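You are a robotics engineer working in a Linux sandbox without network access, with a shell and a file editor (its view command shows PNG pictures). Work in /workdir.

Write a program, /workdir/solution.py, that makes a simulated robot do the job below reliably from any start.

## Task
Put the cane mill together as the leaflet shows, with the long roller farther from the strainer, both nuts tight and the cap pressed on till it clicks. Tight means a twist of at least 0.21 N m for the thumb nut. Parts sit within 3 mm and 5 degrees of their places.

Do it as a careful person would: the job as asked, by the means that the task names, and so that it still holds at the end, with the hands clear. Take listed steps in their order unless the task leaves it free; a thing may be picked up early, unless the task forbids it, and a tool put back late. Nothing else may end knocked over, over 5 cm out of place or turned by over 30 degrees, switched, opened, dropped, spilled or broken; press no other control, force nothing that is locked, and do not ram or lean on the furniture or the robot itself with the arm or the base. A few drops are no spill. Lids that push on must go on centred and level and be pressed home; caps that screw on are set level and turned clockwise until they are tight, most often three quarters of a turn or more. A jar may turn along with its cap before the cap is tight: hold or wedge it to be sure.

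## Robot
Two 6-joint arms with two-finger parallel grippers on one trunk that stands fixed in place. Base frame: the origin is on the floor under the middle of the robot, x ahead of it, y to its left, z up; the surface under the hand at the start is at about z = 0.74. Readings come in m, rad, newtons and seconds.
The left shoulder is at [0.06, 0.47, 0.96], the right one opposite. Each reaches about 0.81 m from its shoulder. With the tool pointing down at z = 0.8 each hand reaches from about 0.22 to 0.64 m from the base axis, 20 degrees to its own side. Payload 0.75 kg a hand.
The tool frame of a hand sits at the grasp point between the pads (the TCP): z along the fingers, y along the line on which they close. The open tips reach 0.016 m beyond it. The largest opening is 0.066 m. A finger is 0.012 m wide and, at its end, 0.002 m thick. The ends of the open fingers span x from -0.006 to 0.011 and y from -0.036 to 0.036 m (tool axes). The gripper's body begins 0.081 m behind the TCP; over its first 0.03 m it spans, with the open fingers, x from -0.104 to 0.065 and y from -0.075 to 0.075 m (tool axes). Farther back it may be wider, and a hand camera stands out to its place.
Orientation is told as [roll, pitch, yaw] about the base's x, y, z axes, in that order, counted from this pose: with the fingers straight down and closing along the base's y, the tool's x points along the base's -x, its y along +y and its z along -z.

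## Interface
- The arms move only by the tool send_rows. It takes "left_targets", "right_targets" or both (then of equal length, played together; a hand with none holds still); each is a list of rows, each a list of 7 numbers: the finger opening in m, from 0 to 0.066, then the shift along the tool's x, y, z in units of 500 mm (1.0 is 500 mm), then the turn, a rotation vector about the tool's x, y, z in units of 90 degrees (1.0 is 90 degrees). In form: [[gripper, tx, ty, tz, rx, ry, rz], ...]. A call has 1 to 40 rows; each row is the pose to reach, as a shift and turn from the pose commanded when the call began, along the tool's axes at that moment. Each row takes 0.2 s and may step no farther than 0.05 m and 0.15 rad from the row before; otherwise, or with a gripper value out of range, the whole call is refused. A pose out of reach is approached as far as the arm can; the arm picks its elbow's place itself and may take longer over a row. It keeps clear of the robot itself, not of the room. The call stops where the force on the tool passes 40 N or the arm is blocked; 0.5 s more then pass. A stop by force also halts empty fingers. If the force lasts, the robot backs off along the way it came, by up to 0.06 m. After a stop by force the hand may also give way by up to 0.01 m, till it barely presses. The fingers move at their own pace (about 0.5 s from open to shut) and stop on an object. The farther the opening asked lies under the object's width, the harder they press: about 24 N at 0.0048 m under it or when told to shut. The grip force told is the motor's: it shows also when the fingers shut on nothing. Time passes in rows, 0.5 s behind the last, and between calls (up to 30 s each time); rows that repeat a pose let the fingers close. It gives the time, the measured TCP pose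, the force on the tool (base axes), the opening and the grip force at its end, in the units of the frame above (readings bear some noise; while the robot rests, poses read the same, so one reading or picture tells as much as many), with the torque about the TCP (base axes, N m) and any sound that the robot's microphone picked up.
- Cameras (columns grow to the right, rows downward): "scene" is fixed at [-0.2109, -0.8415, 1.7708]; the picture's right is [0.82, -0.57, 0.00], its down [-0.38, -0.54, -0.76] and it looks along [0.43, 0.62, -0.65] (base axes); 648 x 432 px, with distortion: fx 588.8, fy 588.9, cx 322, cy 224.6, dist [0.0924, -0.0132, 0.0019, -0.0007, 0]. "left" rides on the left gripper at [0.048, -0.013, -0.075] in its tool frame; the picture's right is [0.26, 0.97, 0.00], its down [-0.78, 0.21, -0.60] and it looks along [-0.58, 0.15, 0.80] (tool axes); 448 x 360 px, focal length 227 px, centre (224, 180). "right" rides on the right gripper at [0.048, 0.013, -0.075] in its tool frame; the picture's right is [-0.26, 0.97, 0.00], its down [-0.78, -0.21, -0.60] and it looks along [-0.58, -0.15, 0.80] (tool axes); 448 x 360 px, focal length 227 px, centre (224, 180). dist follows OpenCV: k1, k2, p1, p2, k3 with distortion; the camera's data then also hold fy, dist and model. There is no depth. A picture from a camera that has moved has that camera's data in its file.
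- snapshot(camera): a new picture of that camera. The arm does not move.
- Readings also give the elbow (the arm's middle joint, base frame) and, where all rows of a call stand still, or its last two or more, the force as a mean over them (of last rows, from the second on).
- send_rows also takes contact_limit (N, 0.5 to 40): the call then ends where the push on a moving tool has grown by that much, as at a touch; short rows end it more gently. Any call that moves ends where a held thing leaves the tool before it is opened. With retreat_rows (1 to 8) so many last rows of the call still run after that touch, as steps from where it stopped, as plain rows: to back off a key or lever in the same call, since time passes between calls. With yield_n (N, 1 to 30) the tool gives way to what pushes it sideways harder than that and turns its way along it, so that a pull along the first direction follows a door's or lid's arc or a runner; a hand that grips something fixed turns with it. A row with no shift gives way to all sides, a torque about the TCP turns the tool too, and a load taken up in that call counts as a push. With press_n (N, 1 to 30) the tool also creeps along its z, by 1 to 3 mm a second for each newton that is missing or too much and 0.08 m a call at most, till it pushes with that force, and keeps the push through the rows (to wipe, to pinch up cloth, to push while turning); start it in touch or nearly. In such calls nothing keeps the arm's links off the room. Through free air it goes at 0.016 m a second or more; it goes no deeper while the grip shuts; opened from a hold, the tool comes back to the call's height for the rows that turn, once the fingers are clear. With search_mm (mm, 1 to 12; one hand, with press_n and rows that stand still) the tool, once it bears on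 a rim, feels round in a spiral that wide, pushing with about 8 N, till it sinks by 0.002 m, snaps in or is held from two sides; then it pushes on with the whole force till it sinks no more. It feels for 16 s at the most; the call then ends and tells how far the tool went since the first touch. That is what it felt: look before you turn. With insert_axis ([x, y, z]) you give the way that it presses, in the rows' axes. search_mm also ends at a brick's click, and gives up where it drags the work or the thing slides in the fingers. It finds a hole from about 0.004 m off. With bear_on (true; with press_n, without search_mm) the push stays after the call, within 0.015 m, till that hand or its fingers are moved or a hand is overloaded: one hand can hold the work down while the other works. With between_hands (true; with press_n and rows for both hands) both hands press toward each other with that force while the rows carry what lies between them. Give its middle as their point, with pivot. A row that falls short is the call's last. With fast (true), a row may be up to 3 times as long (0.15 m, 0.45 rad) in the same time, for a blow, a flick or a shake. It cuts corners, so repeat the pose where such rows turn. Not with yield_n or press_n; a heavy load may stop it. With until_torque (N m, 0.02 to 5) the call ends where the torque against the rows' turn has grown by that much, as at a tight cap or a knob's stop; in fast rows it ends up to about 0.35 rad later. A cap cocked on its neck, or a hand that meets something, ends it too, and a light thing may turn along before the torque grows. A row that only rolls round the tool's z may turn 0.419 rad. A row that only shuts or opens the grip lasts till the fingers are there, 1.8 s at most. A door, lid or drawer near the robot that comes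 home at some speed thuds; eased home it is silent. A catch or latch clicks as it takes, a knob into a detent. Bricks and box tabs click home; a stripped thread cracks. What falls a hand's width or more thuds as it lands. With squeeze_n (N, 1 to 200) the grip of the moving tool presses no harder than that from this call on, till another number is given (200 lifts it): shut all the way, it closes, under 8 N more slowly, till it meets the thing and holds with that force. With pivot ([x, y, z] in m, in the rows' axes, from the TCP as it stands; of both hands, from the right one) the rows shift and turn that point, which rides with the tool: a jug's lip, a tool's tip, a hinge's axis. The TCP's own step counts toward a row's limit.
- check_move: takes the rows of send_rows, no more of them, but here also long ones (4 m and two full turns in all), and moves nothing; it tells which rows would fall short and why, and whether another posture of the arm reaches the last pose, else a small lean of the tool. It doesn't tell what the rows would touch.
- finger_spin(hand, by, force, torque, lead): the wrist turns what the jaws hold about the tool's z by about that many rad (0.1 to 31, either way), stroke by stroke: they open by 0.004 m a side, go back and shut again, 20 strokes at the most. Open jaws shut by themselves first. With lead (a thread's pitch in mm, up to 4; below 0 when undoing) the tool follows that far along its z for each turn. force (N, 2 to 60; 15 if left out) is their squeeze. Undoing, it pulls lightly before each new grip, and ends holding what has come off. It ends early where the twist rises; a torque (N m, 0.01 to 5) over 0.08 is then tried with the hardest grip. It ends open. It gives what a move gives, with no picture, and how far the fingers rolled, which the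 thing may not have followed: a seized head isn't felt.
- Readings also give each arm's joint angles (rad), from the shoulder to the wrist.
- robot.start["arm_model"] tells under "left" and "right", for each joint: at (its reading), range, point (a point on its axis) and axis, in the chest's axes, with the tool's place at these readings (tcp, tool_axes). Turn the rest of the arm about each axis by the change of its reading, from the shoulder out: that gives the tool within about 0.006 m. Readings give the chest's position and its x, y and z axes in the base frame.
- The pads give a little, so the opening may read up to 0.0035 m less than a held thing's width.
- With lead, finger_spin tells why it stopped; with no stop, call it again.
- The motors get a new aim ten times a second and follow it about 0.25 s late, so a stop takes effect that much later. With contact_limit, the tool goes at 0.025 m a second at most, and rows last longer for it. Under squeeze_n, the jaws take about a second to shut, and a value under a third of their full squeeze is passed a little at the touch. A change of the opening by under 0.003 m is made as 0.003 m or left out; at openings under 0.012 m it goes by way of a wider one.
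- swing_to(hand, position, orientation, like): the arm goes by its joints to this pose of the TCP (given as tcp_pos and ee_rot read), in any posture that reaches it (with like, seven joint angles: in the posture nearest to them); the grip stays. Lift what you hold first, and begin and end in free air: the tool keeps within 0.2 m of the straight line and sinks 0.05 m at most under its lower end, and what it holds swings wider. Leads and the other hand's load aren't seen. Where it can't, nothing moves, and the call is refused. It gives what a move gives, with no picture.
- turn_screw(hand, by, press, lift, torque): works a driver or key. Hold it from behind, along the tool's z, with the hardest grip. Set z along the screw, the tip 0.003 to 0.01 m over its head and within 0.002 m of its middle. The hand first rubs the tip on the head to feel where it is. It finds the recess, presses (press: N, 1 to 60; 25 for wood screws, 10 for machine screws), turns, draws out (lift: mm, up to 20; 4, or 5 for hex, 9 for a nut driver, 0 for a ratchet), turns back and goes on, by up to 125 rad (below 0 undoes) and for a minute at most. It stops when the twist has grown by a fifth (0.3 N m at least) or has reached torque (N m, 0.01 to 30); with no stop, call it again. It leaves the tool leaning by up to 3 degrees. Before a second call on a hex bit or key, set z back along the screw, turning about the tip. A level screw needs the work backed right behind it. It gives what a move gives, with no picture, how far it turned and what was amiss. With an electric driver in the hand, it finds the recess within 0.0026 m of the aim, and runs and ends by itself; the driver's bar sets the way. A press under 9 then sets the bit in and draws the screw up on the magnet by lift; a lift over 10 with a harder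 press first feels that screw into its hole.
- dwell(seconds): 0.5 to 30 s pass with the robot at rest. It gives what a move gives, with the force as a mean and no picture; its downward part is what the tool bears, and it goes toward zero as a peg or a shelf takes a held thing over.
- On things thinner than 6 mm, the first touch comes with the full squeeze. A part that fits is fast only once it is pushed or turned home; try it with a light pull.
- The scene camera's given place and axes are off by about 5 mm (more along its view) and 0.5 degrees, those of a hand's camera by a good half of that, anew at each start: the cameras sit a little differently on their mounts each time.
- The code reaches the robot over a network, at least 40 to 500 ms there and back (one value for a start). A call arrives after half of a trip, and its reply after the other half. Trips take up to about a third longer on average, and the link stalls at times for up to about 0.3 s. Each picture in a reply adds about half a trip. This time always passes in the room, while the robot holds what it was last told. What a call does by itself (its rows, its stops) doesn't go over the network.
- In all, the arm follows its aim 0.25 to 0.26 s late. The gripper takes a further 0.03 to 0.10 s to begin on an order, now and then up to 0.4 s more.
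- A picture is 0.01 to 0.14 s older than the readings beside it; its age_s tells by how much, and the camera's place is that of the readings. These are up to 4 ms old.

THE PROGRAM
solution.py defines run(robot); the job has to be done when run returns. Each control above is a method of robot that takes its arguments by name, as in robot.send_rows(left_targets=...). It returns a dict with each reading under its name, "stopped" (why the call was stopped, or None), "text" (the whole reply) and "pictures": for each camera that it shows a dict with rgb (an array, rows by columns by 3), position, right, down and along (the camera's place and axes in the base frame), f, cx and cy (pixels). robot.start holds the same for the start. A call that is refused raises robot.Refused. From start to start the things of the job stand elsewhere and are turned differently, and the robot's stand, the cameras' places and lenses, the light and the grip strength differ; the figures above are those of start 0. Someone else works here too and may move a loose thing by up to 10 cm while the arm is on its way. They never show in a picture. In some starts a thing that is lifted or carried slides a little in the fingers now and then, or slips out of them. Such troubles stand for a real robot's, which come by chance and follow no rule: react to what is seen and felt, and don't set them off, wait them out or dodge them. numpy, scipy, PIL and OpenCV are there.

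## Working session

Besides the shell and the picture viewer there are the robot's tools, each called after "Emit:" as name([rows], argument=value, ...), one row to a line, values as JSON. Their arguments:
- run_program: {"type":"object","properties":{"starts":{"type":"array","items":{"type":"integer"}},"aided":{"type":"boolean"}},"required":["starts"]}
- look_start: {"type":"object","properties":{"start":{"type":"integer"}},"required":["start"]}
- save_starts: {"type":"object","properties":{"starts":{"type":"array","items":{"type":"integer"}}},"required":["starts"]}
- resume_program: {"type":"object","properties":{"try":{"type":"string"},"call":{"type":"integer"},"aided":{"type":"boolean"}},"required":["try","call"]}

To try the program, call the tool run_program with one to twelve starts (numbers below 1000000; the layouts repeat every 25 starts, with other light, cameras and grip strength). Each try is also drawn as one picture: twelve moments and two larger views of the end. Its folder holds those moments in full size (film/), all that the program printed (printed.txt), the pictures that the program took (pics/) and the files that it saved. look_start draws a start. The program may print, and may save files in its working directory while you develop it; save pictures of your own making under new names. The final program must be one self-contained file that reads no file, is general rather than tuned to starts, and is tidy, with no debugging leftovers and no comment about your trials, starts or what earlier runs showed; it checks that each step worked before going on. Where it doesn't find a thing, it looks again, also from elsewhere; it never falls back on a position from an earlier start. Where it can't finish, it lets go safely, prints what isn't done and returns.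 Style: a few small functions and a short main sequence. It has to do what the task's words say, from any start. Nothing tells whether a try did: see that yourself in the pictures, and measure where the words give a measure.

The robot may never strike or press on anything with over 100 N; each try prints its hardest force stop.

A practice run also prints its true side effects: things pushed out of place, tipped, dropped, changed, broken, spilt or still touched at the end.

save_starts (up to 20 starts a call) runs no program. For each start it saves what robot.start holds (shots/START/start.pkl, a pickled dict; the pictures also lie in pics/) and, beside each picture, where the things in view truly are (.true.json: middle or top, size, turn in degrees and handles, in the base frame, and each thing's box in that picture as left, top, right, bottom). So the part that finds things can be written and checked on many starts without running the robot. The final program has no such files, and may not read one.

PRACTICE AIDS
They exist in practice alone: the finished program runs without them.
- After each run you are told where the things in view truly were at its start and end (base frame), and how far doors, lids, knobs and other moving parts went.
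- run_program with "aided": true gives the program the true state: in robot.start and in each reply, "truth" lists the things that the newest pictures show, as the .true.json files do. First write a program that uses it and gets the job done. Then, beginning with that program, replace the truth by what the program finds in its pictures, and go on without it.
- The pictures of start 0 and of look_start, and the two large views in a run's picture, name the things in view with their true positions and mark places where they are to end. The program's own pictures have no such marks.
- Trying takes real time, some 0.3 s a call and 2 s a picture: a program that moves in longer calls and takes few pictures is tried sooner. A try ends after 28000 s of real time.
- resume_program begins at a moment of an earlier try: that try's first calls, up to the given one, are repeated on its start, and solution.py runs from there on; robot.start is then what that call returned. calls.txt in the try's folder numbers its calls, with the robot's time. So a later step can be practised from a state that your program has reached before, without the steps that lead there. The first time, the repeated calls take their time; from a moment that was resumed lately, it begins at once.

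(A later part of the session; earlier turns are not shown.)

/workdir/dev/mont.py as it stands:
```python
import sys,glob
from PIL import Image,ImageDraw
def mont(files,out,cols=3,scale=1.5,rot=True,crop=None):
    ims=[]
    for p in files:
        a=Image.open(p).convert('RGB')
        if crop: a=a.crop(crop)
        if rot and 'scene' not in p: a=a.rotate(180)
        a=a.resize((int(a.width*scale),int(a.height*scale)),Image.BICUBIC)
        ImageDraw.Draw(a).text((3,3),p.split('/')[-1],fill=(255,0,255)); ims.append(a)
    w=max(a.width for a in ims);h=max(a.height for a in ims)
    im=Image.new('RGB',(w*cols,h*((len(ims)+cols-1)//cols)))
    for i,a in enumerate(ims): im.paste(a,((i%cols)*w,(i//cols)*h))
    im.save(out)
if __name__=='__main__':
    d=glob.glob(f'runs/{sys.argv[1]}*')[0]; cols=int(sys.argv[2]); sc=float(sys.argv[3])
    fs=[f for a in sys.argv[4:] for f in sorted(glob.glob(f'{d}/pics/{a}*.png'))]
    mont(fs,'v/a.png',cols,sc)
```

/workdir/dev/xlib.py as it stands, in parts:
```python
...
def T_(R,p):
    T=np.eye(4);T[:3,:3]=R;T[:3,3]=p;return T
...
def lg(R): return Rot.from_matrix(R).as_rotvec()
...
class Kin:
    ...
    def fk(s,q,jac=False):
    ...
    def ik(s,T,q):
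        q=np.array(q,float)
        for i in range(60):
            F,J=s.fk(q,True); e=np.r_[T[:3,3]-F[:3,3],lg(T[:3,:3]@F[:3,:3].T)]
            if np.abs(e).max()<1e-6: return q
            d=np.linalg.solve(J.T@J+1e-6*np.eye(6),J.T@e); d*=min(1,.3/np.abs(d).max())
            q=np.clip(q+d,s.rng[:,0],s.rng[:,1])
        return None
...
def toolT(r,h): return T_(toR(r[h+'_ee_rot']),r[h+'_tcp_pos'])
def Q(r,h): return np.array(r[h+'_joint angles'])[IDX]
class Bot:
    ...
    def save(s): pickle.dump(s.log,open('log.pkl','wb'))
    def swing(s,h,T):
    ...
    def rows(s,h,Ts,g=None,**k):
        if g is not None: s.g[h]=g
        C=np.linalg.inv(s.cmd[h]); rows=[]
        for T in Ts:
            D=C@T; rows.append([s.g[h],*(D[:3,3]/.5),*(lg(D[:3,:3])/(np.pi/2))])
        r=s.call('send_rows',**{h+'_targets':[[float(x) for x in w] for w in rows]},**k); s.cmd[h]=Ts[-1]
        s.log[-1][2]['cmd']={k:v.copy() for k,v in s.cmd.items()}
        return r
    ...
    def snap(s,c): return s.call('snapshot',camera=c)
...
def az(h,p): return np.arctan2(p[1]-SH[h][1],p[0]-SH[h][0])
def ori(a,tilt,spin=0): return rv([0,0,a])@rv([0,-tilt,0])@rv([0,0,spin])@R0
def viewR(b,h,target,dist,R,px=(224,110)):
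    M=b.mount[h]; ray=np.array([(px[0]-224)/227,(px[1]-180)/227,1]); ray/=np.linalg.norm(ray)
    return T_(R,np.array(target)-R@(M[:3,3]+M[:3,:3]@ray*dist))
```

View /workdir/v/a.png

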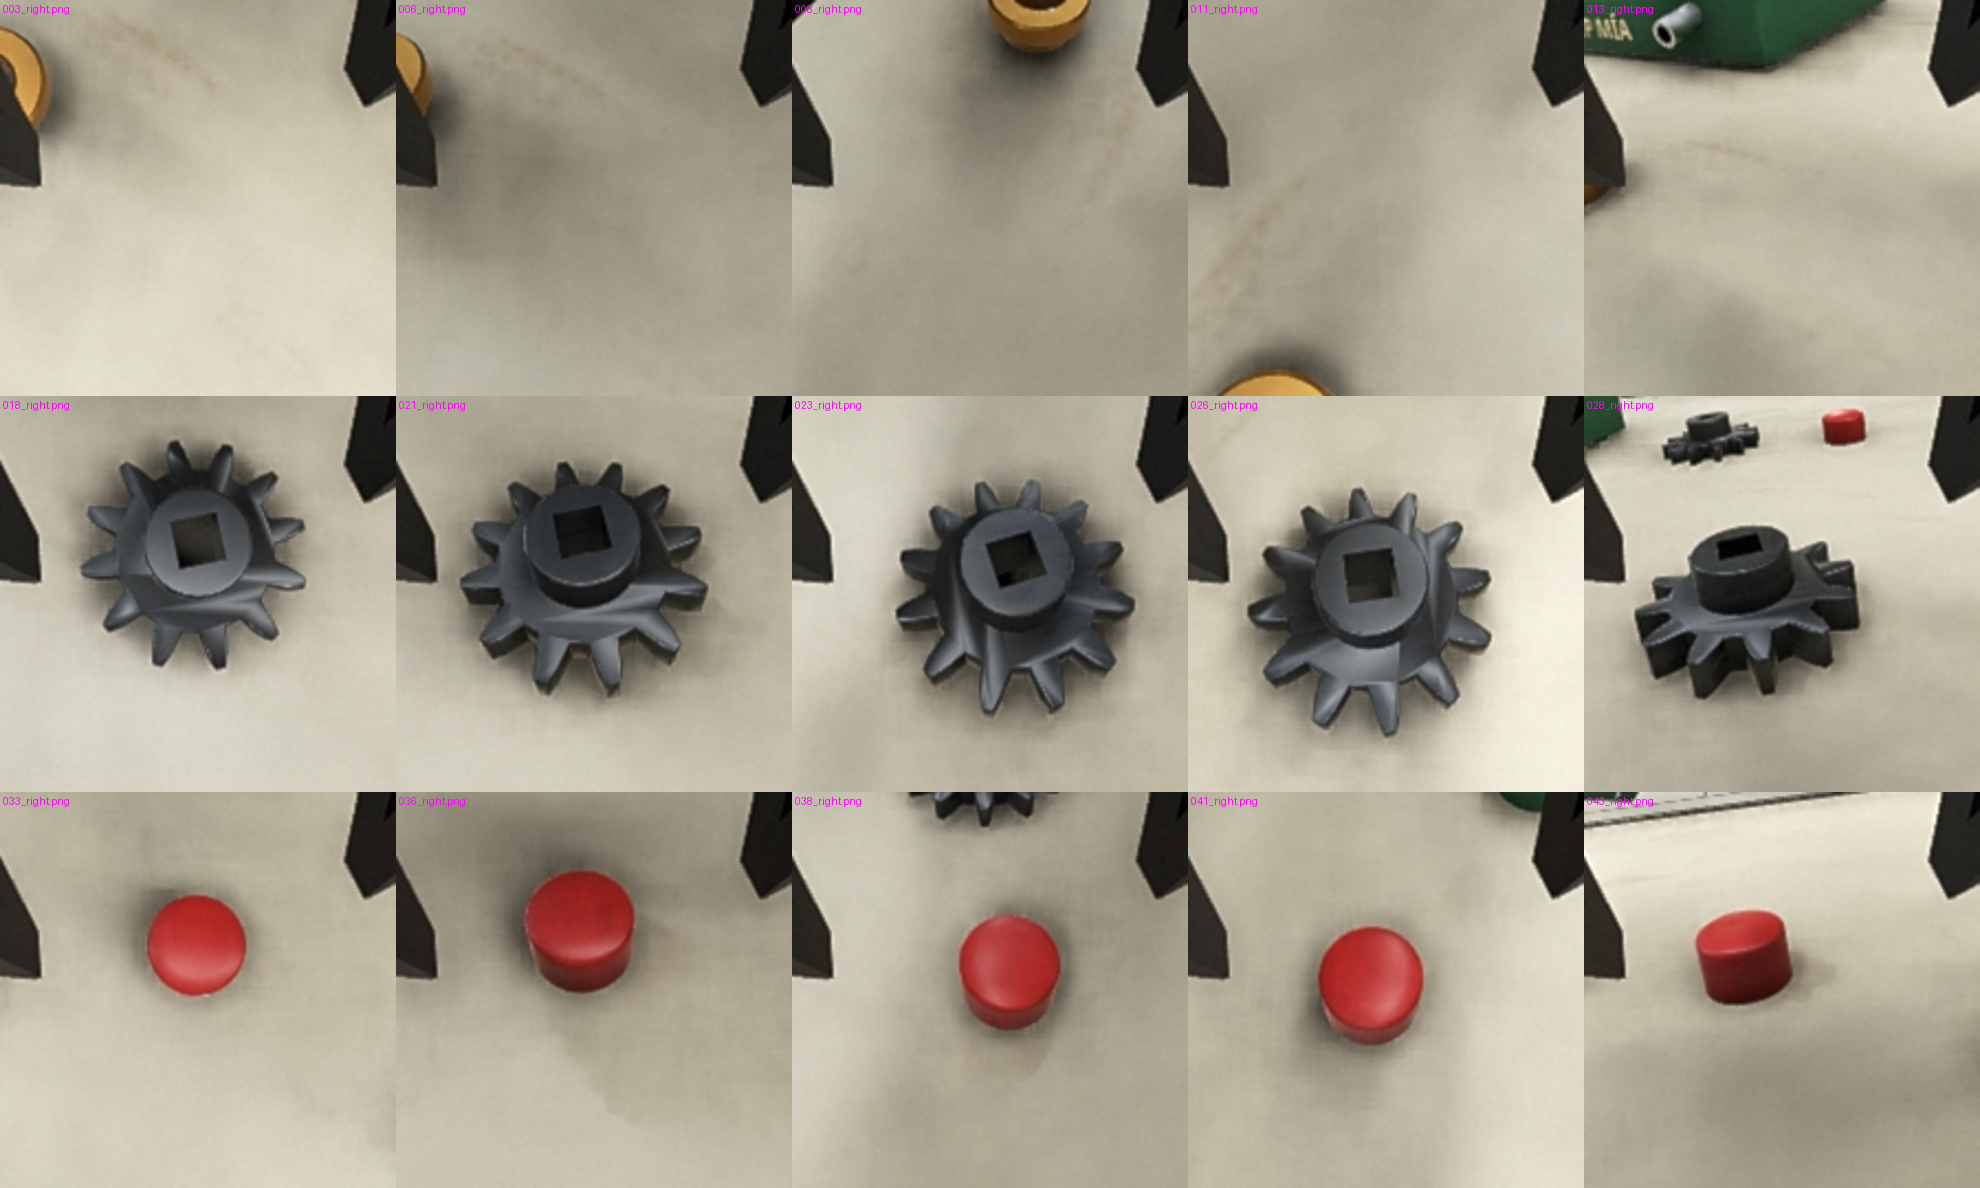

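View /workdir/v/b.png

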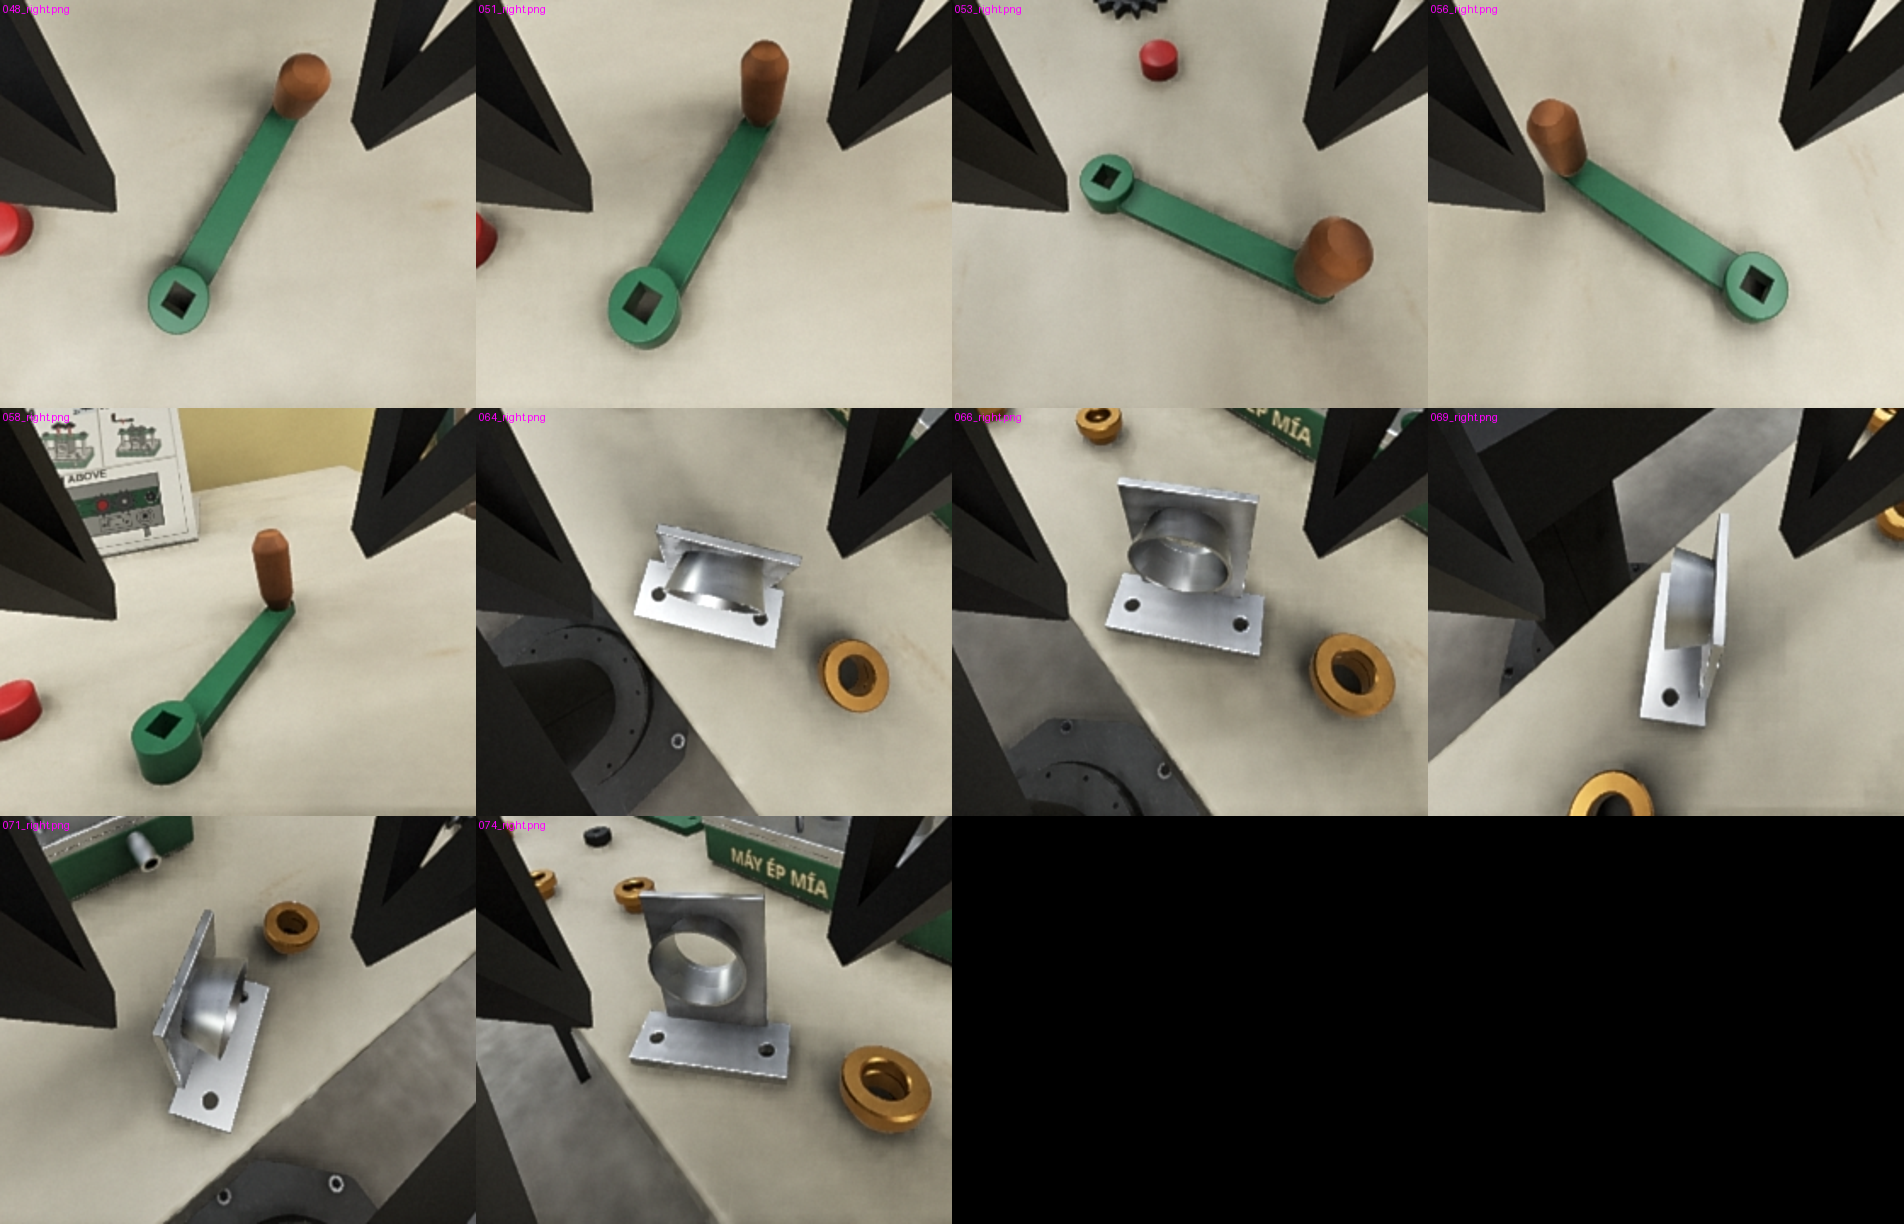

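View /workdir/v/c.png

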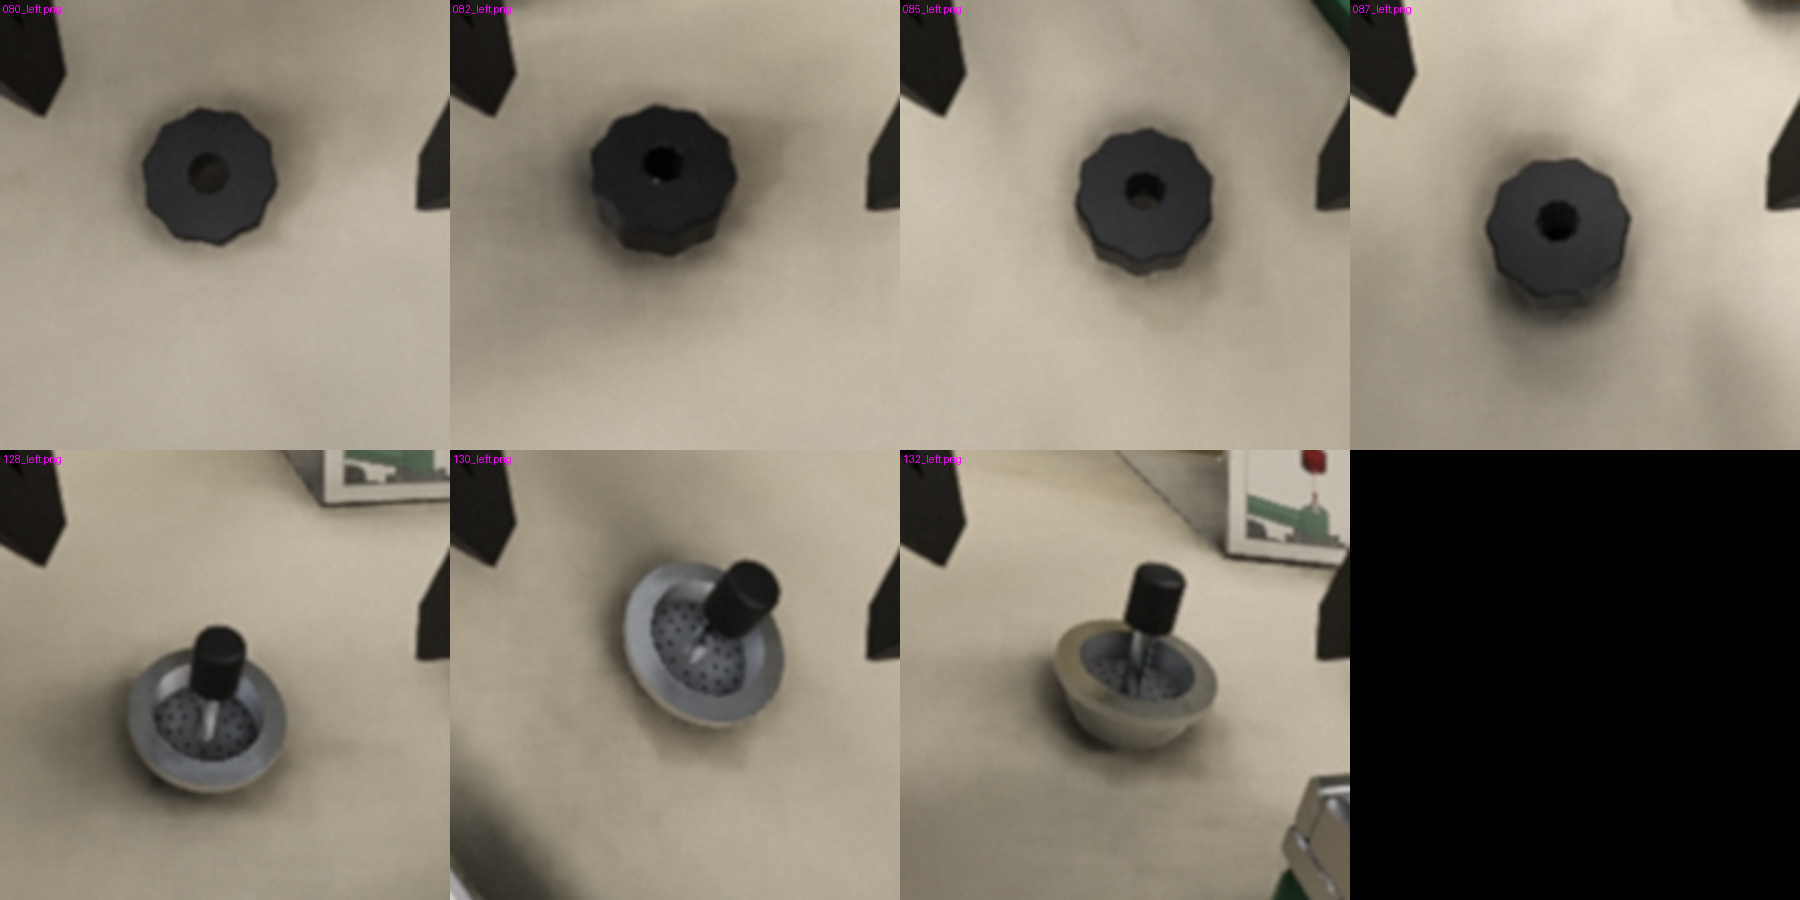

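View /workdir/v/d.png

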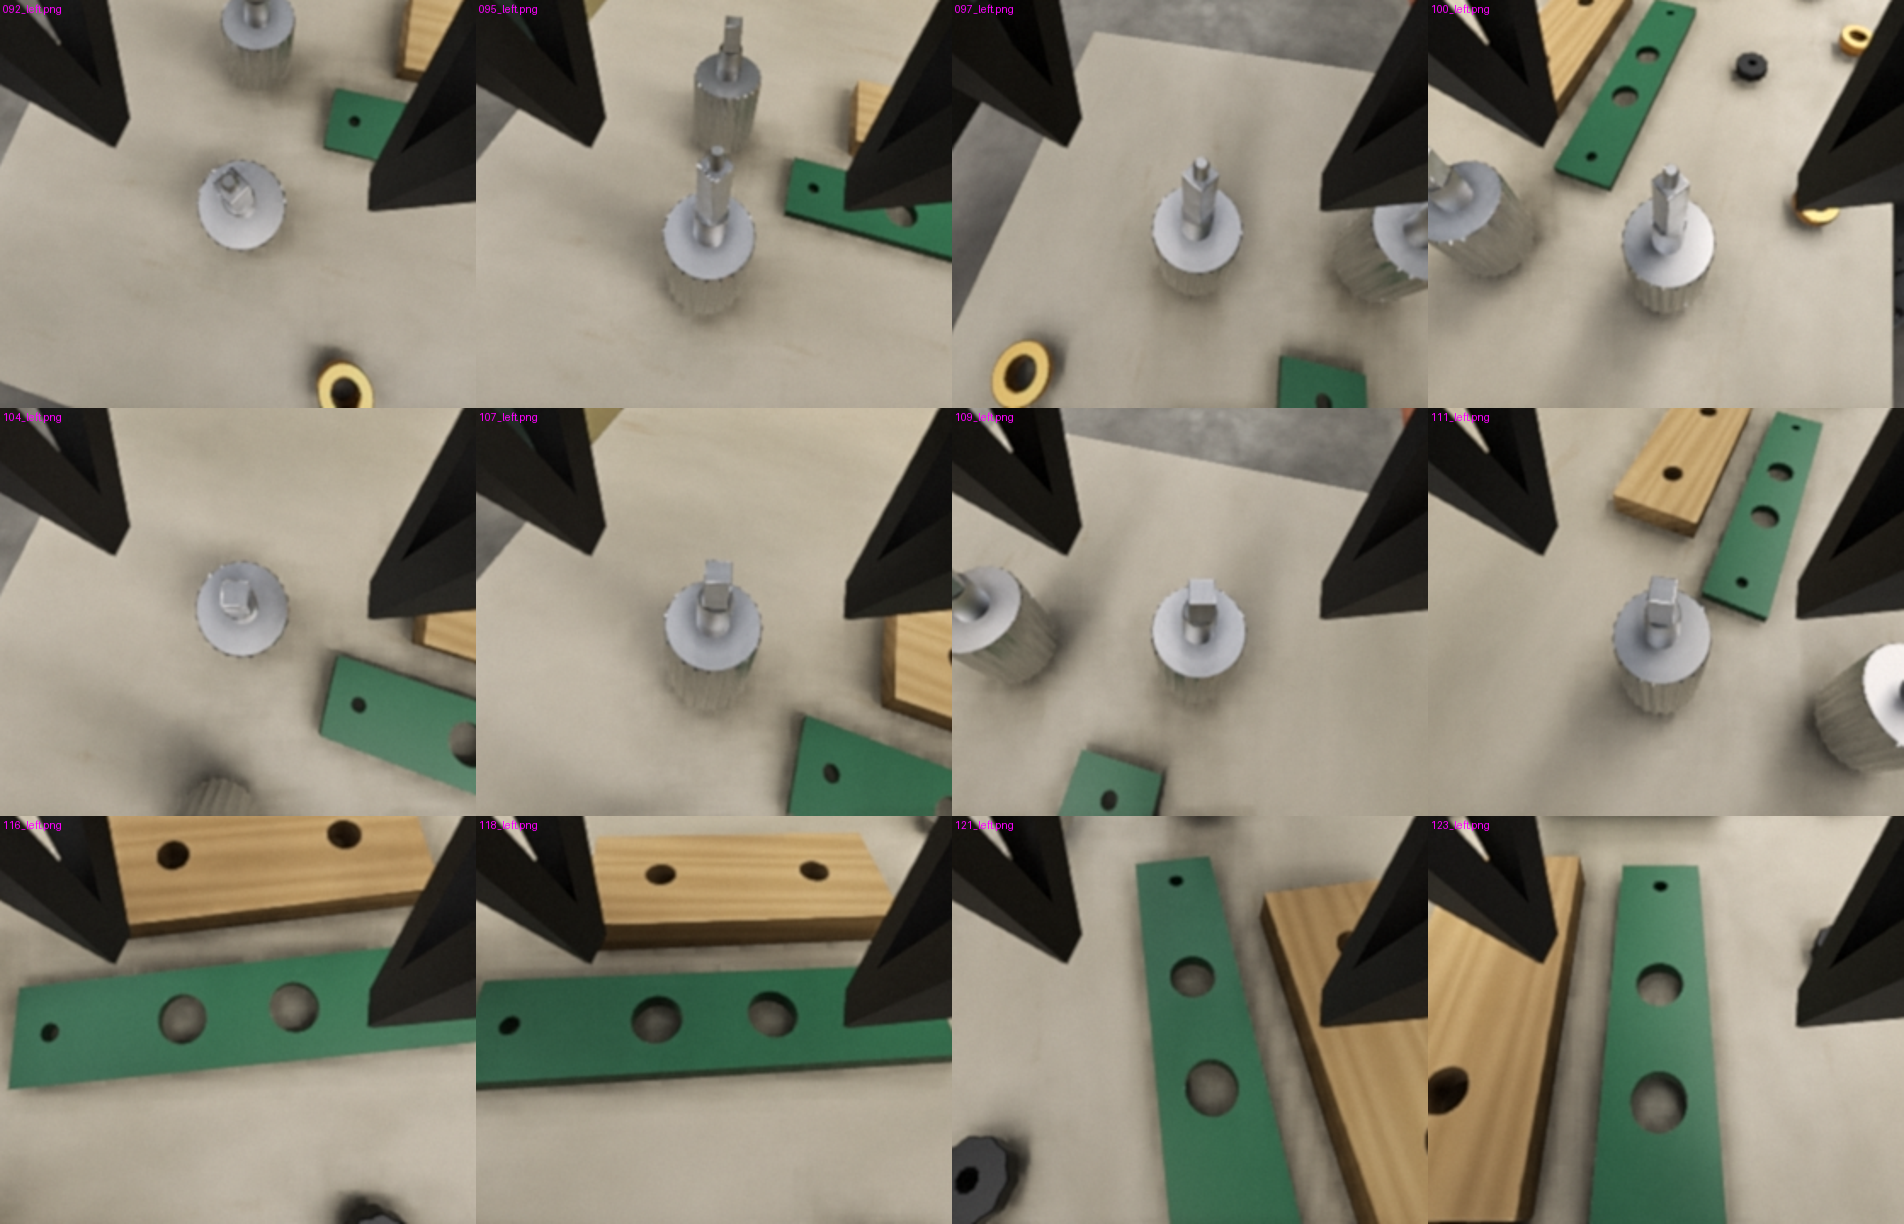

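```bash
cd /workdir
cat > dev/an1.py <<'E'
import sys; sys.path.insert(0,'dev')
from xlib import *
np.set_printoptions(precision=4,suppress=True,linewidth=200)
L=pickle.load(open('runs/005_start0/log.pkl','rb'))
kin={h:Kin(L[0][2],h) for h in('left','right')}
prev={h:Q(L[0][2],h) for h in kin}
E=[]
for n,k,d in L[1:]:
    if 'cmd' not in d: continue
    h=k.get('hand') or ('left' if 'left_targets' in k else 'right')
    q=Q(d,h); F,J=kin[h].fk(q,True); M=toolT(d,h)
    qc=kin[h].ik(d['cmd'][h],q)
    E.append(np.r_[(M[:3,3]-F[:3,3])*1e3,lg(M[:3,:3]@F[:3,:3].T)*1e3])
    tau=J.T@np.r_[d[h+'_wrist_force'],d[h+'_wrist_torque']]
    if len(E)<32: print(h[0],n[:5],np.round(q,2),np.sign(q-prev[h]).astype(int),np.round((q-qc)*1e3).astype(int),np.round(tau,2))
    prev[h]=q
print(np.std(E,0),np.abs(E).max(0))
for h in kin: print(kin[h].fk(np.zeros(6)))
E
python3 dev/an1.py
```

```text
r swing [ 0.87 -0.09  2.02  0.    1.04  0.  ] [-1 -1  1  0 -1 -1] [ 1 34 -5  2  5  3] [-0.06 -0.22 -2.06 -0.03 -1.12 -0.  ]
r swing [ 0.87  0.63  1.59 -0.    1.23  0.  ] [-1  1 -1 -1  1 -1] [ 3 -1 19 -1 -9  5] [-0.21  0.45  1.88 -0.03  1.02  0.02]
r swing [ 0.86  0.43  1.98  0.    0.68 -0.01] [-1 -1  1  1 -1 -1] [ 1 43 -9  1 13 -2] [ 0.12  0.44 -1.58  0.09 -0.99  0.04]
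r swing [ 0.88  0.43  1.92 -0.    0.8  -1.48] [ 1  1 -1 -1  1 -1] [-3  2 13 -1 -4  9] [ 0.1   0.36  2.21 -0.01  1.19 -0.03]
r swing [0.85 0.44 1.92 0.   0.8  1.47] [-1  1  0  1  0  1] [  2  14  -6   1   4 -10] [-0.12 -0.34 -0.77 -0.09 -0.4  -0.01]
r swing [ 0.87  0.28  2.55  0.   -0.35 -0.  ] [ 1 -1  1 -1 -1 -1] [-1 32 -7  1  9 -2] [-0.47  0.92 -0.69  0.04  0.01 -0.06]
r send_ [ 0.87 -0.42  2.49 -0.01  0.41  0.01] [ 1 -1 -1 -1  1  1] [  0  21  16 -10  -1   9] [-0.32  1.32  1.25 -0.08  0.23 -0.01]
r swing [ 0.56 -0.41  2.31 -0.    1.04  0.  ] [-1  1 -1  1  1 -1] [ 5 -5 18 -3 -9  3] [0.03 0.2  1.49 0.08 0.73 0.03]
r swing [ 0.56  0.4   2.02  0.    1.03 -0.  ] [-1  1 -1  1 -1 -1] [ 3 -2 12  2  0  0] [0.08 0.63 2.08 0.1  0.97 0.05]
r swing [ 0.56  0.21  2.36  0.    0.51 -0.01] [-1 -1  1  1 -1 -1] [ 2 34 -4  0  5 -2] [ 0.14  0.23 -1.51  0.   -0.82 -0.02]
r swing [ 0.58  0.21  2.3  -0.    0.64 -1.47] [ 1  1 -1 -1  1 -1] [-2  1 11 -1 -1  7] [-0.18  0.02  1.73 -0.03  0.89  0.03]
r swing [ 0.54  0.21  2.31 -0.    0.63  1.48] [-1  0  1 -1 -1  1] [ 4 10  0 -4  0  4] [ 0.09 -0.46 -0.97  0.07 -0.33  0.02]
r swing [ 0.56  0.15  2.88  0.01 -0.56  0.  ] [ 1 -1  1  1 -1 -1] [ 3 22 -9  8 13  3] [-0.4   0.78 -0.81  0.17  0.13  0.03]
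r send_ [ 0.56 -0.8   2.7  -0.01  0.57  0.01] [ 1 -1 -1 -1  1  1] [  5  19  17 -14  -7  13] [ 0.31  0.76  1.01  0.12  0.15 -0.02]
r swing [ 0.38  0.04  1.85 -0.    1.05  0.  ] [-1  1 -1  1  1 -1] [  5  -3  22  -3 -11   3] [0.09 0.62 2.12 0.11 1.05 0.02]
r swing [ 0.37  0.82  1.23 -0.    1.41 -0.  ] [-1  1 -1  1  1 -1] [ 3  2 18 -1 -9 -1] [0.1  1.15 2.65 0.1  1.52 0.04]
r swing [ 0.37  0.58  1.71 -0.    0.8  -0.01] [ 0 -1  1  0 -1 -1] [ 4 47 -6 -3  6 -1] [ 0.88  0.33 -1.84  0.25 -1.21 -0.  ]
r swing [ 0.39  0.58  1.64 -0.    0.93 -1.48] [ 1  1 -1  0  1 -1] [-3  3 17 -1 -6  8] [0.03 0.33 1.98 0.01 1.13 0.01]
r swing [ 0.36  0.58  1.65 -0.    0.92  1.48] [-1  0  1  0 -1  1] [ 3 14  3 -3 -3 -2] [ 0.35 -0.65 -1.34  0.04 -0.59 -0.05]
r swing [ 0.37  0.39  2.33 -0.02 -0.23  0.03] [ 1 -1  1 -1 -1 -1] [ -2  37  -4 -20   7  28] [ 0.67  0.92 -0.78 -0.01 -0.09  0.07]
r send_ [ 0.37 -0.21  2.32 -0.01  0.37  0.01] [ 1 -1 -1  1  1 -1] [  0  29  15 -11  -4  12] [-0.3   1.5   1.55 -0.06  0.46 -0.01]
r swing [ 0.13 -0.03  1.94 -0.    1.04  0.  ] [-1  1 -1  1  1 -1] [ 5  0 15 -2 -5  1] [0.26 0.42 1.83 0.15 0.91 0.01]
r swing [0.13 0.61 1.38 0.   1.46 0.  ] [ 0  1 -1  1  1  0] [-2  1 19 -2 -8 -5] [-0.31  0.74  2.39 -0.13  1.38  0.01]
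r swing [ 0.13  0.32  1.9  -0.    0.86  0.  ] [ 1 -1  1 -1 -1  1] [-2 40 -3 -1  5 -3] [ 0.03 -0.09 -1.92  0.01 -1.11 -0.02]
r swing [ 0.09  0.38  1.76 -0.    1.02 -1.52] [-1  1 -1  0  1 -1] [  2   0  19  -1 -10   9] [0.23 0.64 2.21 0.09 1.12 0.02]
r swing [0.15 0.4  1.72 0.   1.03 1.52] [ 1  1 -1  1  1  1] [-4  1 14 -1 -5 -8] [-0.07  0.58  1.93 -0.06  0.96 -0.04]
r swing [ 0.15 -0.    2.58 -2.96  0.12  2.98] [ 1 -1  1 -1 -1  1] [  8  31  -1  39  10 -34] [ 0.55  0.78 -1.14 -0.06  0.38 -0.02]Traceback (most recent call last):
  File "/workdir/dev/an1.py", line 15, in <module>
    if len(E)<32: print(h[0],n[:5],np.round(q,2),np.sign(q-prev[h]).astype(int),np.round((q-qc)*1e3).astype(int),np.round(tau,2))
                                                                                          ~^~~
TypeError: unsupported operand type(s) for -: 'float' and 'NoneType'
```

```bash
cd /workdir; cat > dev/x4.py <<'E'
def run(robot):
    t0=time.time(); print('start',t0)
    b=Bot(robot)
    T={}
    for t in robot.start['truth']: T.setdefault(t['name'],[]).append(np.array(t['centre']))
    B=T['cane mill base'][0]; B[2]=.80
    rng=np.random.default_rng(1)
    home={'left':T_(ori(0,0),[.3,.45,1.05]),'right':T_(ori(0,0),[.3,-.45,1.05])}
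    for h in home: b.swing(h,home[h])
    b.snap('scene')
    for h in home:
        n=0
        while n<22:
            R=ori(az(h,B)+rng.uniform(-.9,.9),rng.uniform(-.1,.7),rng.uniform(-1.3,1.3))
            P=viewR(b,h,B+rng.uniform(-.02,.02,3),rng.uniform(.2,.3),R,(224,100))
            if P[2,3]<.96 or b.kin[h].ik(P,[.8,.3,1.3,0,1.2,0]) is None: continue
            q=b.kin[h].ik(P,[.8,.3,1.3,0,1.2,0])
            if abs(q[3])>1.5 or q[4]<.25: continue
            if b.swing(h,P): b.snap(h); n+=1
        b.swing(h,home[h])
    print('views',time.time()-t0)
    if abs(B[0]-.452)<.01:
        for g in (.066,0.0):
            for sp in (0,1.57):
                b.swing('left',T_(ori(0,0,-sp),[.33,.08,.95])); b.rows('left',[b.cmd['left']]*3,g=g)
                b.swing('right',viewR(b,'right',[.33,.08,1.03],.24,ori(1.1,.75,0),(224,100))); b.snap('right'); b.snap('left')
        b.swing('left',home['left'])
        for g in (.05,.035,.02,.01,0.): b.rows('left',[b.cmd['left']]*4,g=g); b.snap('left')
        h='right'; K=b.kin[h]
        b.swing(h,T_(ori(.8,.45),[.46,-.03,.95]))
        print('fine',len(b.log))
        q0=K.ik(b.cmd[h],Q(b.r,h)); w=np.array([.006,.032,.02,.012,.014,.014])
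        for s in list(np.linspace(0,1,7)[1:])+list(np.linspace(1,-1,13)[1:])+list(np.linspace(-1,1,13)[1:])+[1,1]:
            b.rows(h,[K.fk(q0+w*s*1.3)])
    print('end',time.time())
    b.save()
E
cat dev/xlib.py dev/x4.py > solution.py
```

```text
(no output)
```

Emit:
run_program(starts=[0,1,8], aided=true)

```text
start 0: the program ran to its end; ended at 189 s after 157 calls; force stops 0; side effects: none; picture: runs/006_start0/film.png
truly, at the start (base frame, m): bronze bush middle [0.279, 0.368, 0.75], turned 166.0 degrees; bronze bush middle [0.26, 0.181, 0.75], turned 149.0 degrees; bronze bush middle [0.309, 0.099, 0.75], turned -133.0 degrees; bronze bush middle [0.314, -0.17, 0.75], turned 37.0 degrees; juice strainer middle [0.602, 0.102, 0.76], turned 83.0 degrees; feed guide middle [0.264, -0.047, 0.78], turned -53.0 degrees; long roller middle [0.364, 0.448, 0.818], turned 58.0 degrees; mill gear middle [0.473, -0.22, 0.751], turned 153.0 degrees; short roller middle [0.476, 0.466, 0.804], turned -76.0 degrees; mill gear middle [0.312, -0.312, 0.751], turned -151.0 degrees; mill bridge middle [0.447, 0.295, 0.745], turned -90.0 degrees; mill crank middle [0.483, -0.418, 0.769], turned -38.0 degrees; thumb nut middle [0.35, 0.249, 0.748], turned -100.0 degrees; thumb nut middle [0.598, -0.006, 0.748], turned -81.0 degrees; shaft cap middle [0.482, -0.304, 0.748], turned 124.0 degrees; cane mill base middle [0.452, 0.0, 0.82], turned -90.0 degrees
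truly, at the end (base frame, m): bronze bush middle [0.279, 0.368, 0.75], turned 166.0 degrees; bronze bush middle [0.26, 0.181, 0.75], turned 149.0 degrees; bronze bush middle [0.309, 0.099, 0.75], turned -133.0 degrees; juice strainer middle [0.602, 0.102, 0.76], turned 83.0 degrees; feed guide middle [0.264, -0.047, 0.78], turned -53.0 degrees; long roller middle [0.364, 0.448, 0.818], turned 58.0 degrees; mill gear middle [0.473, -0.22, 0.751], turned 153.0 degrees; short roller middle [0.476, 0.466, 0.804], turned -76.0 degrees; mill gear middle [0.312, -0.312, 0.751], turned -151.0 degrees; mill bridge middle [0.447, 0.295, 0.745], turned -90.0 degrees; mill crank middle [0.483, -0.418, 0.769], turned -38.0 degrees; thumb nut middle [0.35, 0.249, 0.748], turned -100.0 degrees; thumb nut middle [0.598, -0.006, 0.748], turned -81.0 degrees; shaft cap middle [0.482, -0.304, 0.748], turned 124.0 degrees; cane mill base middle [0.452, 0.0, 0.82], turned -90.0 degrees; roller holder middle [0.53, 0.275, 0.752], turned -90.0 degrees
start 1798625660.4440877
views 115.662602186203
fine 126
end 1798625832.3358223

start 1: the program ran to its end; ended at 83 s after 93 calls; force stops 0; side effects: none; picture: runs/006_start1/film.png
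truly, at the start (base frame, m): bronze bush middle [0.405, -0.154, 0.75], turned -21.0 degrees; bronze bush middle [0.348, 0.16, 0.75], turned -15.0 degrees; bronze bush middle [0.349, -0.108, 0.75], turned -161.0 degrees; bronze bush middle [0.349, -0.165, 0.75], turned -8.0 degrees; juice strainer middle [0.337, -0.023, 0.76], turned -158.0 degrees; feed guide middle [0.355, 0.055, 0.78], turned 176.0 degrees; long roller middle [0.412, 0.306, 0.818], turned -33.0 degrees; mill gear middle [0.662, -0.142, 0.751], turned 153.0 degrees; short roller middle [0.634, 0.138, 0.804], turned -169.0 degrees; mill gear middle [0.659, -0.27, 0.751], turned 125.0 degrees; mill bridge middle [0.421, 0.437, 0.745], turned 162.0 degrees; mill crank middle [0.331, -0.307, 0.769], turned -68.0 degrees; thumb nut middle [0.408, 0.224, 0.748], turned 14.0 degrees; thumb nut middle [0.581, -0.351, 0.748], turned -102.0 degrees; shaft cap middle [0.525, -0.296, 0.748], turned 61.0 degrees; cane mill base middle [0.502, 0.0, 0.82], turned -90.0 degrees
truly, at the end (base frame, m): bronze bush middle [0.405, -0.154, 0.75], turned -21.0 degrees; bronze bush middle [0.348, 0.16, 0.75], turned -15.0 degrees; bronze bush middle [0.349, -0.165, 0.75], turned -8.0 degrees; long roller middle [0.412, 0.306, 0.818], turned -33.0 degrees; mill gear middle [0.662, -0.142, 0.751], turned 153.0 degrees; short roller middle [0.634, 0.138, 0.804], turned -169.0 degrees; mill gear middle [0.659, -0.27, 0.751], turned 125.0 degrees; mill bridge middle [0.421, 0.437, 0.745], turned 162.0 degrees; mill crank middle [0.331, -0.307, 0.769], turned -68.0 degrees; thumb nut middle [0.581, -0.351, 0.748], turned -102.0 degrees; shaft cap middle [0.525, -0.296, 0.748], turned 61.0 degrees; roller holder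 middle [0.58, 0.275, 0.752], turned -90.0 degrees
start 1798625660.4502442
views 91.48796963691711
end 1798625751.9382744

start 8: the program ran to its end; ended at 109 s after 93 calls; force stops 0; side effects: none; picture: runs/006_start8/film.png
truly, at the start (base frame, m): bronze bush middle [0.539, 0.136, 0.75], turned 56.0 degrees; bronze bush middle [0.652, 0.265, 0.75], turned -165.0 degrees; bronze bush middle [0.369, -0.074, 0.75], turned -7.0 degrees; bronze bush middle [0.367, -0.138, 0.75], turned 176.0 degrees; juice strainer middle [0.209, 0.054, 0.76], turned 114.0 degrees; feed guide middle [0.306, 0.502, 0.78], turned -28.0 degrees; long roller middle [0.562, 0.213, 0.818], turned 30.0 degrees; mill gear middle [0.371, -0.263, 0.751], turned 121.0 degrees; short roller middle [0.283, 0.399, 0.804], turned 162.0 degrees; mill gear middle [0.494, -0.295, 0.751], turned -170.0 degrees; mill bridge middle [0.514, 0.546, 0.745], turned 178.0 degrees; mill crank middle [0.251, -0.226, 0.769], turned 79.0 degrees; thumb nut middle [0.396, 0.277, 0.748], turned 77.0 degrees; thumb nut middle [0.477, -0.196, 0.748], turned -71.0 degrees; shaft cap middle [0.433, -0.074, 0.748], turned -168.0 degrees; cane mill base middle [0.402, 0.1, 0.82], turned -90.0 degrees
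truly, at the end (base frame, m): bronze bush middle [0.539, 0.136, 0.75], turned 56.0 degrees; bronze bush middle [0.652, 0.265, 0.75], turned -165.0 degrees; bronze bush middle [0.369, -0.074, 0.75], turned -7.0 degrees; bronze bush middle [0.367, -0.138, 0.75], turned 176.0 degrees; juice strainer middle [0.209, 0.054, 0.76], turned 114.0 degrees; feed guide middle [0.306, 0.502, 0.78], turned -28.0 degrees; long roller middle [0.562, 0.213, 0.818], turned 30.0 degrees; mill gear middle [0.371, -0.263, 0.751], turned 121.0 degrees; short roller middle [0.283, 0.399, 0.804], turned 162.0 degrees; mill gear middle [0.494, -0.295, 0.751], turned -170.0 degrees; mill bridge middle [0.514, 0.546, 0.745], turned 178.0 degrees; mill crank middle [0.251, -0.226, 0.769], turned 79.0 degrees; thumb nut middle [0.396, 0.277, 0.748], turned 77.0 degrees; thumb nut middle [0.477, -0.196, 0.748], turned -71.0 degrees; shaft cap middle [0.433, -0.074, 0.748], turned -168.0 degrees; roller holder middle [0.48, 0.375, 0.752], turned -90.0 degrees
start 1798625660.412165
views 109.52170634269714
end 1798625769.9339218
```

```bash
cd /workdir; ls runs; for d in runs/00[678]*; do cat $d/printed.txt; done
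```

```text
003_start0
004_start0
005_start0
006_start0
006_start1
006_start8
start 1798625660.4440877
views 115.662602186203
fine 126
end 1798625832.3358223
start 1798625660.4502442
views 91.48796963691711
end 1798625751.9382744
start 1798625660.412165
views 109.52170634269714
end 1798625769.9339218
```

```bash
cd /workdir; cat > dev/an2.py <<'E'
import sys; sys.path.insert(0,'dev')
from xlib import *
np.set_printoptions(precision=4,suppress=True,linewidth=200)
L=pickle.load(open('runs/006_start0/log.pkl','rb'))
h='right';K=Kin(L[0][2],h)
q0=None
for n,k,d in L[125:]:
    q=Q(d,h); qc=K.ik(d['cmd'][h],q)
    if q0 is None: q0=qc
    print(np.round((qc-q0)*1e3).astype(int),np.round((q-q0)*1e3).astype(int),np.round((q-qc)*1e3).astype(int),d['right_wrist_force'],d['time_s'])
E=[]
for n,k,d in L[1:]:
    if 'right_tcp_pos' in d:
        F=K.fk(Q(d,h));M=toolT(d,h);E.append(np.r_[(M[:3,3]-F[:3,3])*1e3,lg(M[:3,:3]@F[:3,:3].T)*1e3])
print(np.std(E,0),np.abs(E).max(0)); print(K.fk(np.zeros(6)))
E
python3 dev/an2.py; python3 - <<'E'
import sys; sys.path.insert(0,'dev')
from mont import *
f=sorted(glob.glob('runs/006_start0/pics/*right.png'))[-4:]
g=sorted(glob.glob('runs/006_start0/pics/*left.png'))[-5:]
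mont(f+[g[0],g[2],g[4]],'v/a.png',4,1.1)
E
```

```text
[0 0 0 0 0 0] [ 2  1 21 -4 -4 -1] [ 2  1 21 -4 -4 -1] [-5.9, -6.5, -1.9] 155.7
[1 7 4 3 3 3] [ 2 12 18  1 -2  3] [ 1  5 14 -1 -5  0] [-5.9, -5.1, -1.5] 156.7
[ 3 14  9  5  6  6] [ 2 21 16  8  7  1] [ 0  7  8  3  1 -5] [-5.5, -4.7, -1.0] 157.7
[ 4 21 13  8  9  9] [ 2 28 16  6 12 10] [-1  7  3 -1  3  1] [-0.5, -2.1, 0.5] 158.8
[ 5 28 17 10 12 12] [ 2 33 16  6 12 10] [-3  6 -1 -4  0 -2] [0.8, 0.2, 1.5] 159.8
[ 6 35 22 13 15 15] [ 2 38 21 13 16 10] [-4  4  0  0  1 -5] [0.5, 0.5, 2.1] 160.9
[ 8 42 26 16 18 18] [ 2 43 27 17 17 12] [-5  2  1  2 -1 -6] [1.6, 0.6, 2.4] 161.9
[ 7 35 22 13 15 15] [ 4 45 28 10 17 15] [-2 11  7 -3  2  0] [2.7, 1.6, 2.2] 162.9
[ 5 28 17 10 12 12] [ 4 45 28  6 12 15] [-1 18 11 -4  0  3] [3.2, 1.9, 0.3] 164.0
[ 4 21 13  8  9  9] [ 4 45 27  6 12  8] [ 1 24 14 -1  3 -1] [-1.2, -0.1, -1.4] 165.1
[ 3 14  9  5  6  6] [ 4 45 21  6 10  8] [ 2 31 13  1  4  2] [-2.6, -2.4, -1.8] 166.1
[1 7 4 3 3 3] [ 2 45 18  6  9  6] [ 1 38 14  4  6  3] [0.2, -0.3, -2.1] 167.1
[0 0 0 0 0 0] [ 2 43 14  3  2 -1] [ 2 43 14  3  2 -1] [1.1, 1.9, -2.4] 168.0
[-1 -7 -4 -3 -3 -3] [ 1 43  6 -4  5 -1] [ 3 50 11 -1  8  2] [0.5, 0.8, -2.4] 169.1
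[ -3 -14  -9  -5  -6  -6] [-1 38  2 -4  3 -4] [ 2 52 11  2  9  2] [0.9, 0.4, -2.4] 170.1
[ -4 -21 -13  -8  -9  -9] [ -1  29   0 -11  -4  -4] [ 3 50 13 -3  5  5] [-0.3, -0.5, -3.2] 171.1
[ -5 -28 -17 -10 -12 -12] [ -1  21  -3 -15  -5  -4] [ 5 49 15 -4  7  8] [0.0, 0.2, -2.8] 172.1
[ -7 -35 -22 -13 -15 -15] [ -3  17 -12 -13  -5  -8] [ 4 52 10  0 10  7] [1.4, 0.8, -3.8] 173.2
[ -8 -42 -26 -16 -18 -18] [ -5   7 -14 -13 -14 -18] [ 3 49 12  3  4  0] [1.8, 2.0, -2.3] 174.2
[ -6 -35 -22 -13 -15 -15] [ -5   7 -14 -13 -14 -18] [ 2 42  8  0  1 -3] [3.7, 3.7, -0.2] 175.2
[ -5 -28 -17 -10 -12 -12] [ -5   5 -14 -13 -11 -13] [ 1 33  4 -2  1 -1] [1.8, 1.2, -0.9] 176.2
[ -4 -21 -13  -8  -9  -9] [ -5   5 -14 -13  -9 -13] [-1 26 -1 -5  0 -4] [3.4, 2.5, -0.1] 177.2
[ -3 -14  -9  -5  -6  -6] [ -5   5  -8  -4  -9 -13] [-2 19  1  2 -3 -7] [2.2, 3.6, 1.3] 178.2
[-1 -7 -4 -3 -3 -3] [-3  5 -3 -8 -7  1] [-1 12  2 -5 -4  4] [1.4, 1.4, 1.2] 179.2
[0 0 0 0 0 0] [-3  5 -1 -3 -2  1] [-3  5 -1 -3 -2  1] [1.0, 1.3, 2.7] 180.2
[1 7 4 3 3 3] [-3 14  0  1  3  1] [-4  7 -4 -1  0 -2] [0.1, -0.4, 1.2] 181.2
[ 3 14  9  5  6  6] [-1 19  7  6  9  3] [-3  5 -1  1  3 -3] [0.0, -1.1, -0.3] 182.2
[ 4 21 13  8  9  9] [ 2 26 13  4 10  6] [-1  5  0 -3  1 -3] [-0.2, -1.8, 1.7] 183.2
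[ 5 28 17 10 12 12] [ 2 35 16 11 17  6] [-3  8 -1  1  5 -6] [0.4, 0.7, 2.0] 184.3
[ 6 35 22 13 15 15] [ 2 40 20 11 17  8] [-4  6 -1 -2  2 -7] [1.0, 0.8, 2.1] 185.3
[ 8 42 26 16 18 18] [ 4 43 32 13 17 17] [-3  2  6 -2 -1 -1] [-1.6, -1.5, 1.0] 186.4
[ 8 42 26 16 18 18] [ 6 47 32 13 21 19] [-1  6  6 -2  3  1] [-3.1, -4.3, -0.3] 187.4
[ 8 42 26 16 18 18] [ 6 47 32 13 21 19] [-1  6  6 -2  3  1] [-4.1, -3.8, 0.5] 188.5
[0.308  0.2255 0.3724 0.9935 1.2186 1.031 ] [0.8127 0.7151 0.9879 3.5008 3.3208 2.284 ]
[[ 1.     -0.0008 -0.0008  0.1195]
 [ 0.0008  1.      0.     -0.4699]
 [ 0.0008 -0.      1.      1.7597]
 [ 0.      0.      0.      1.    ]]
```

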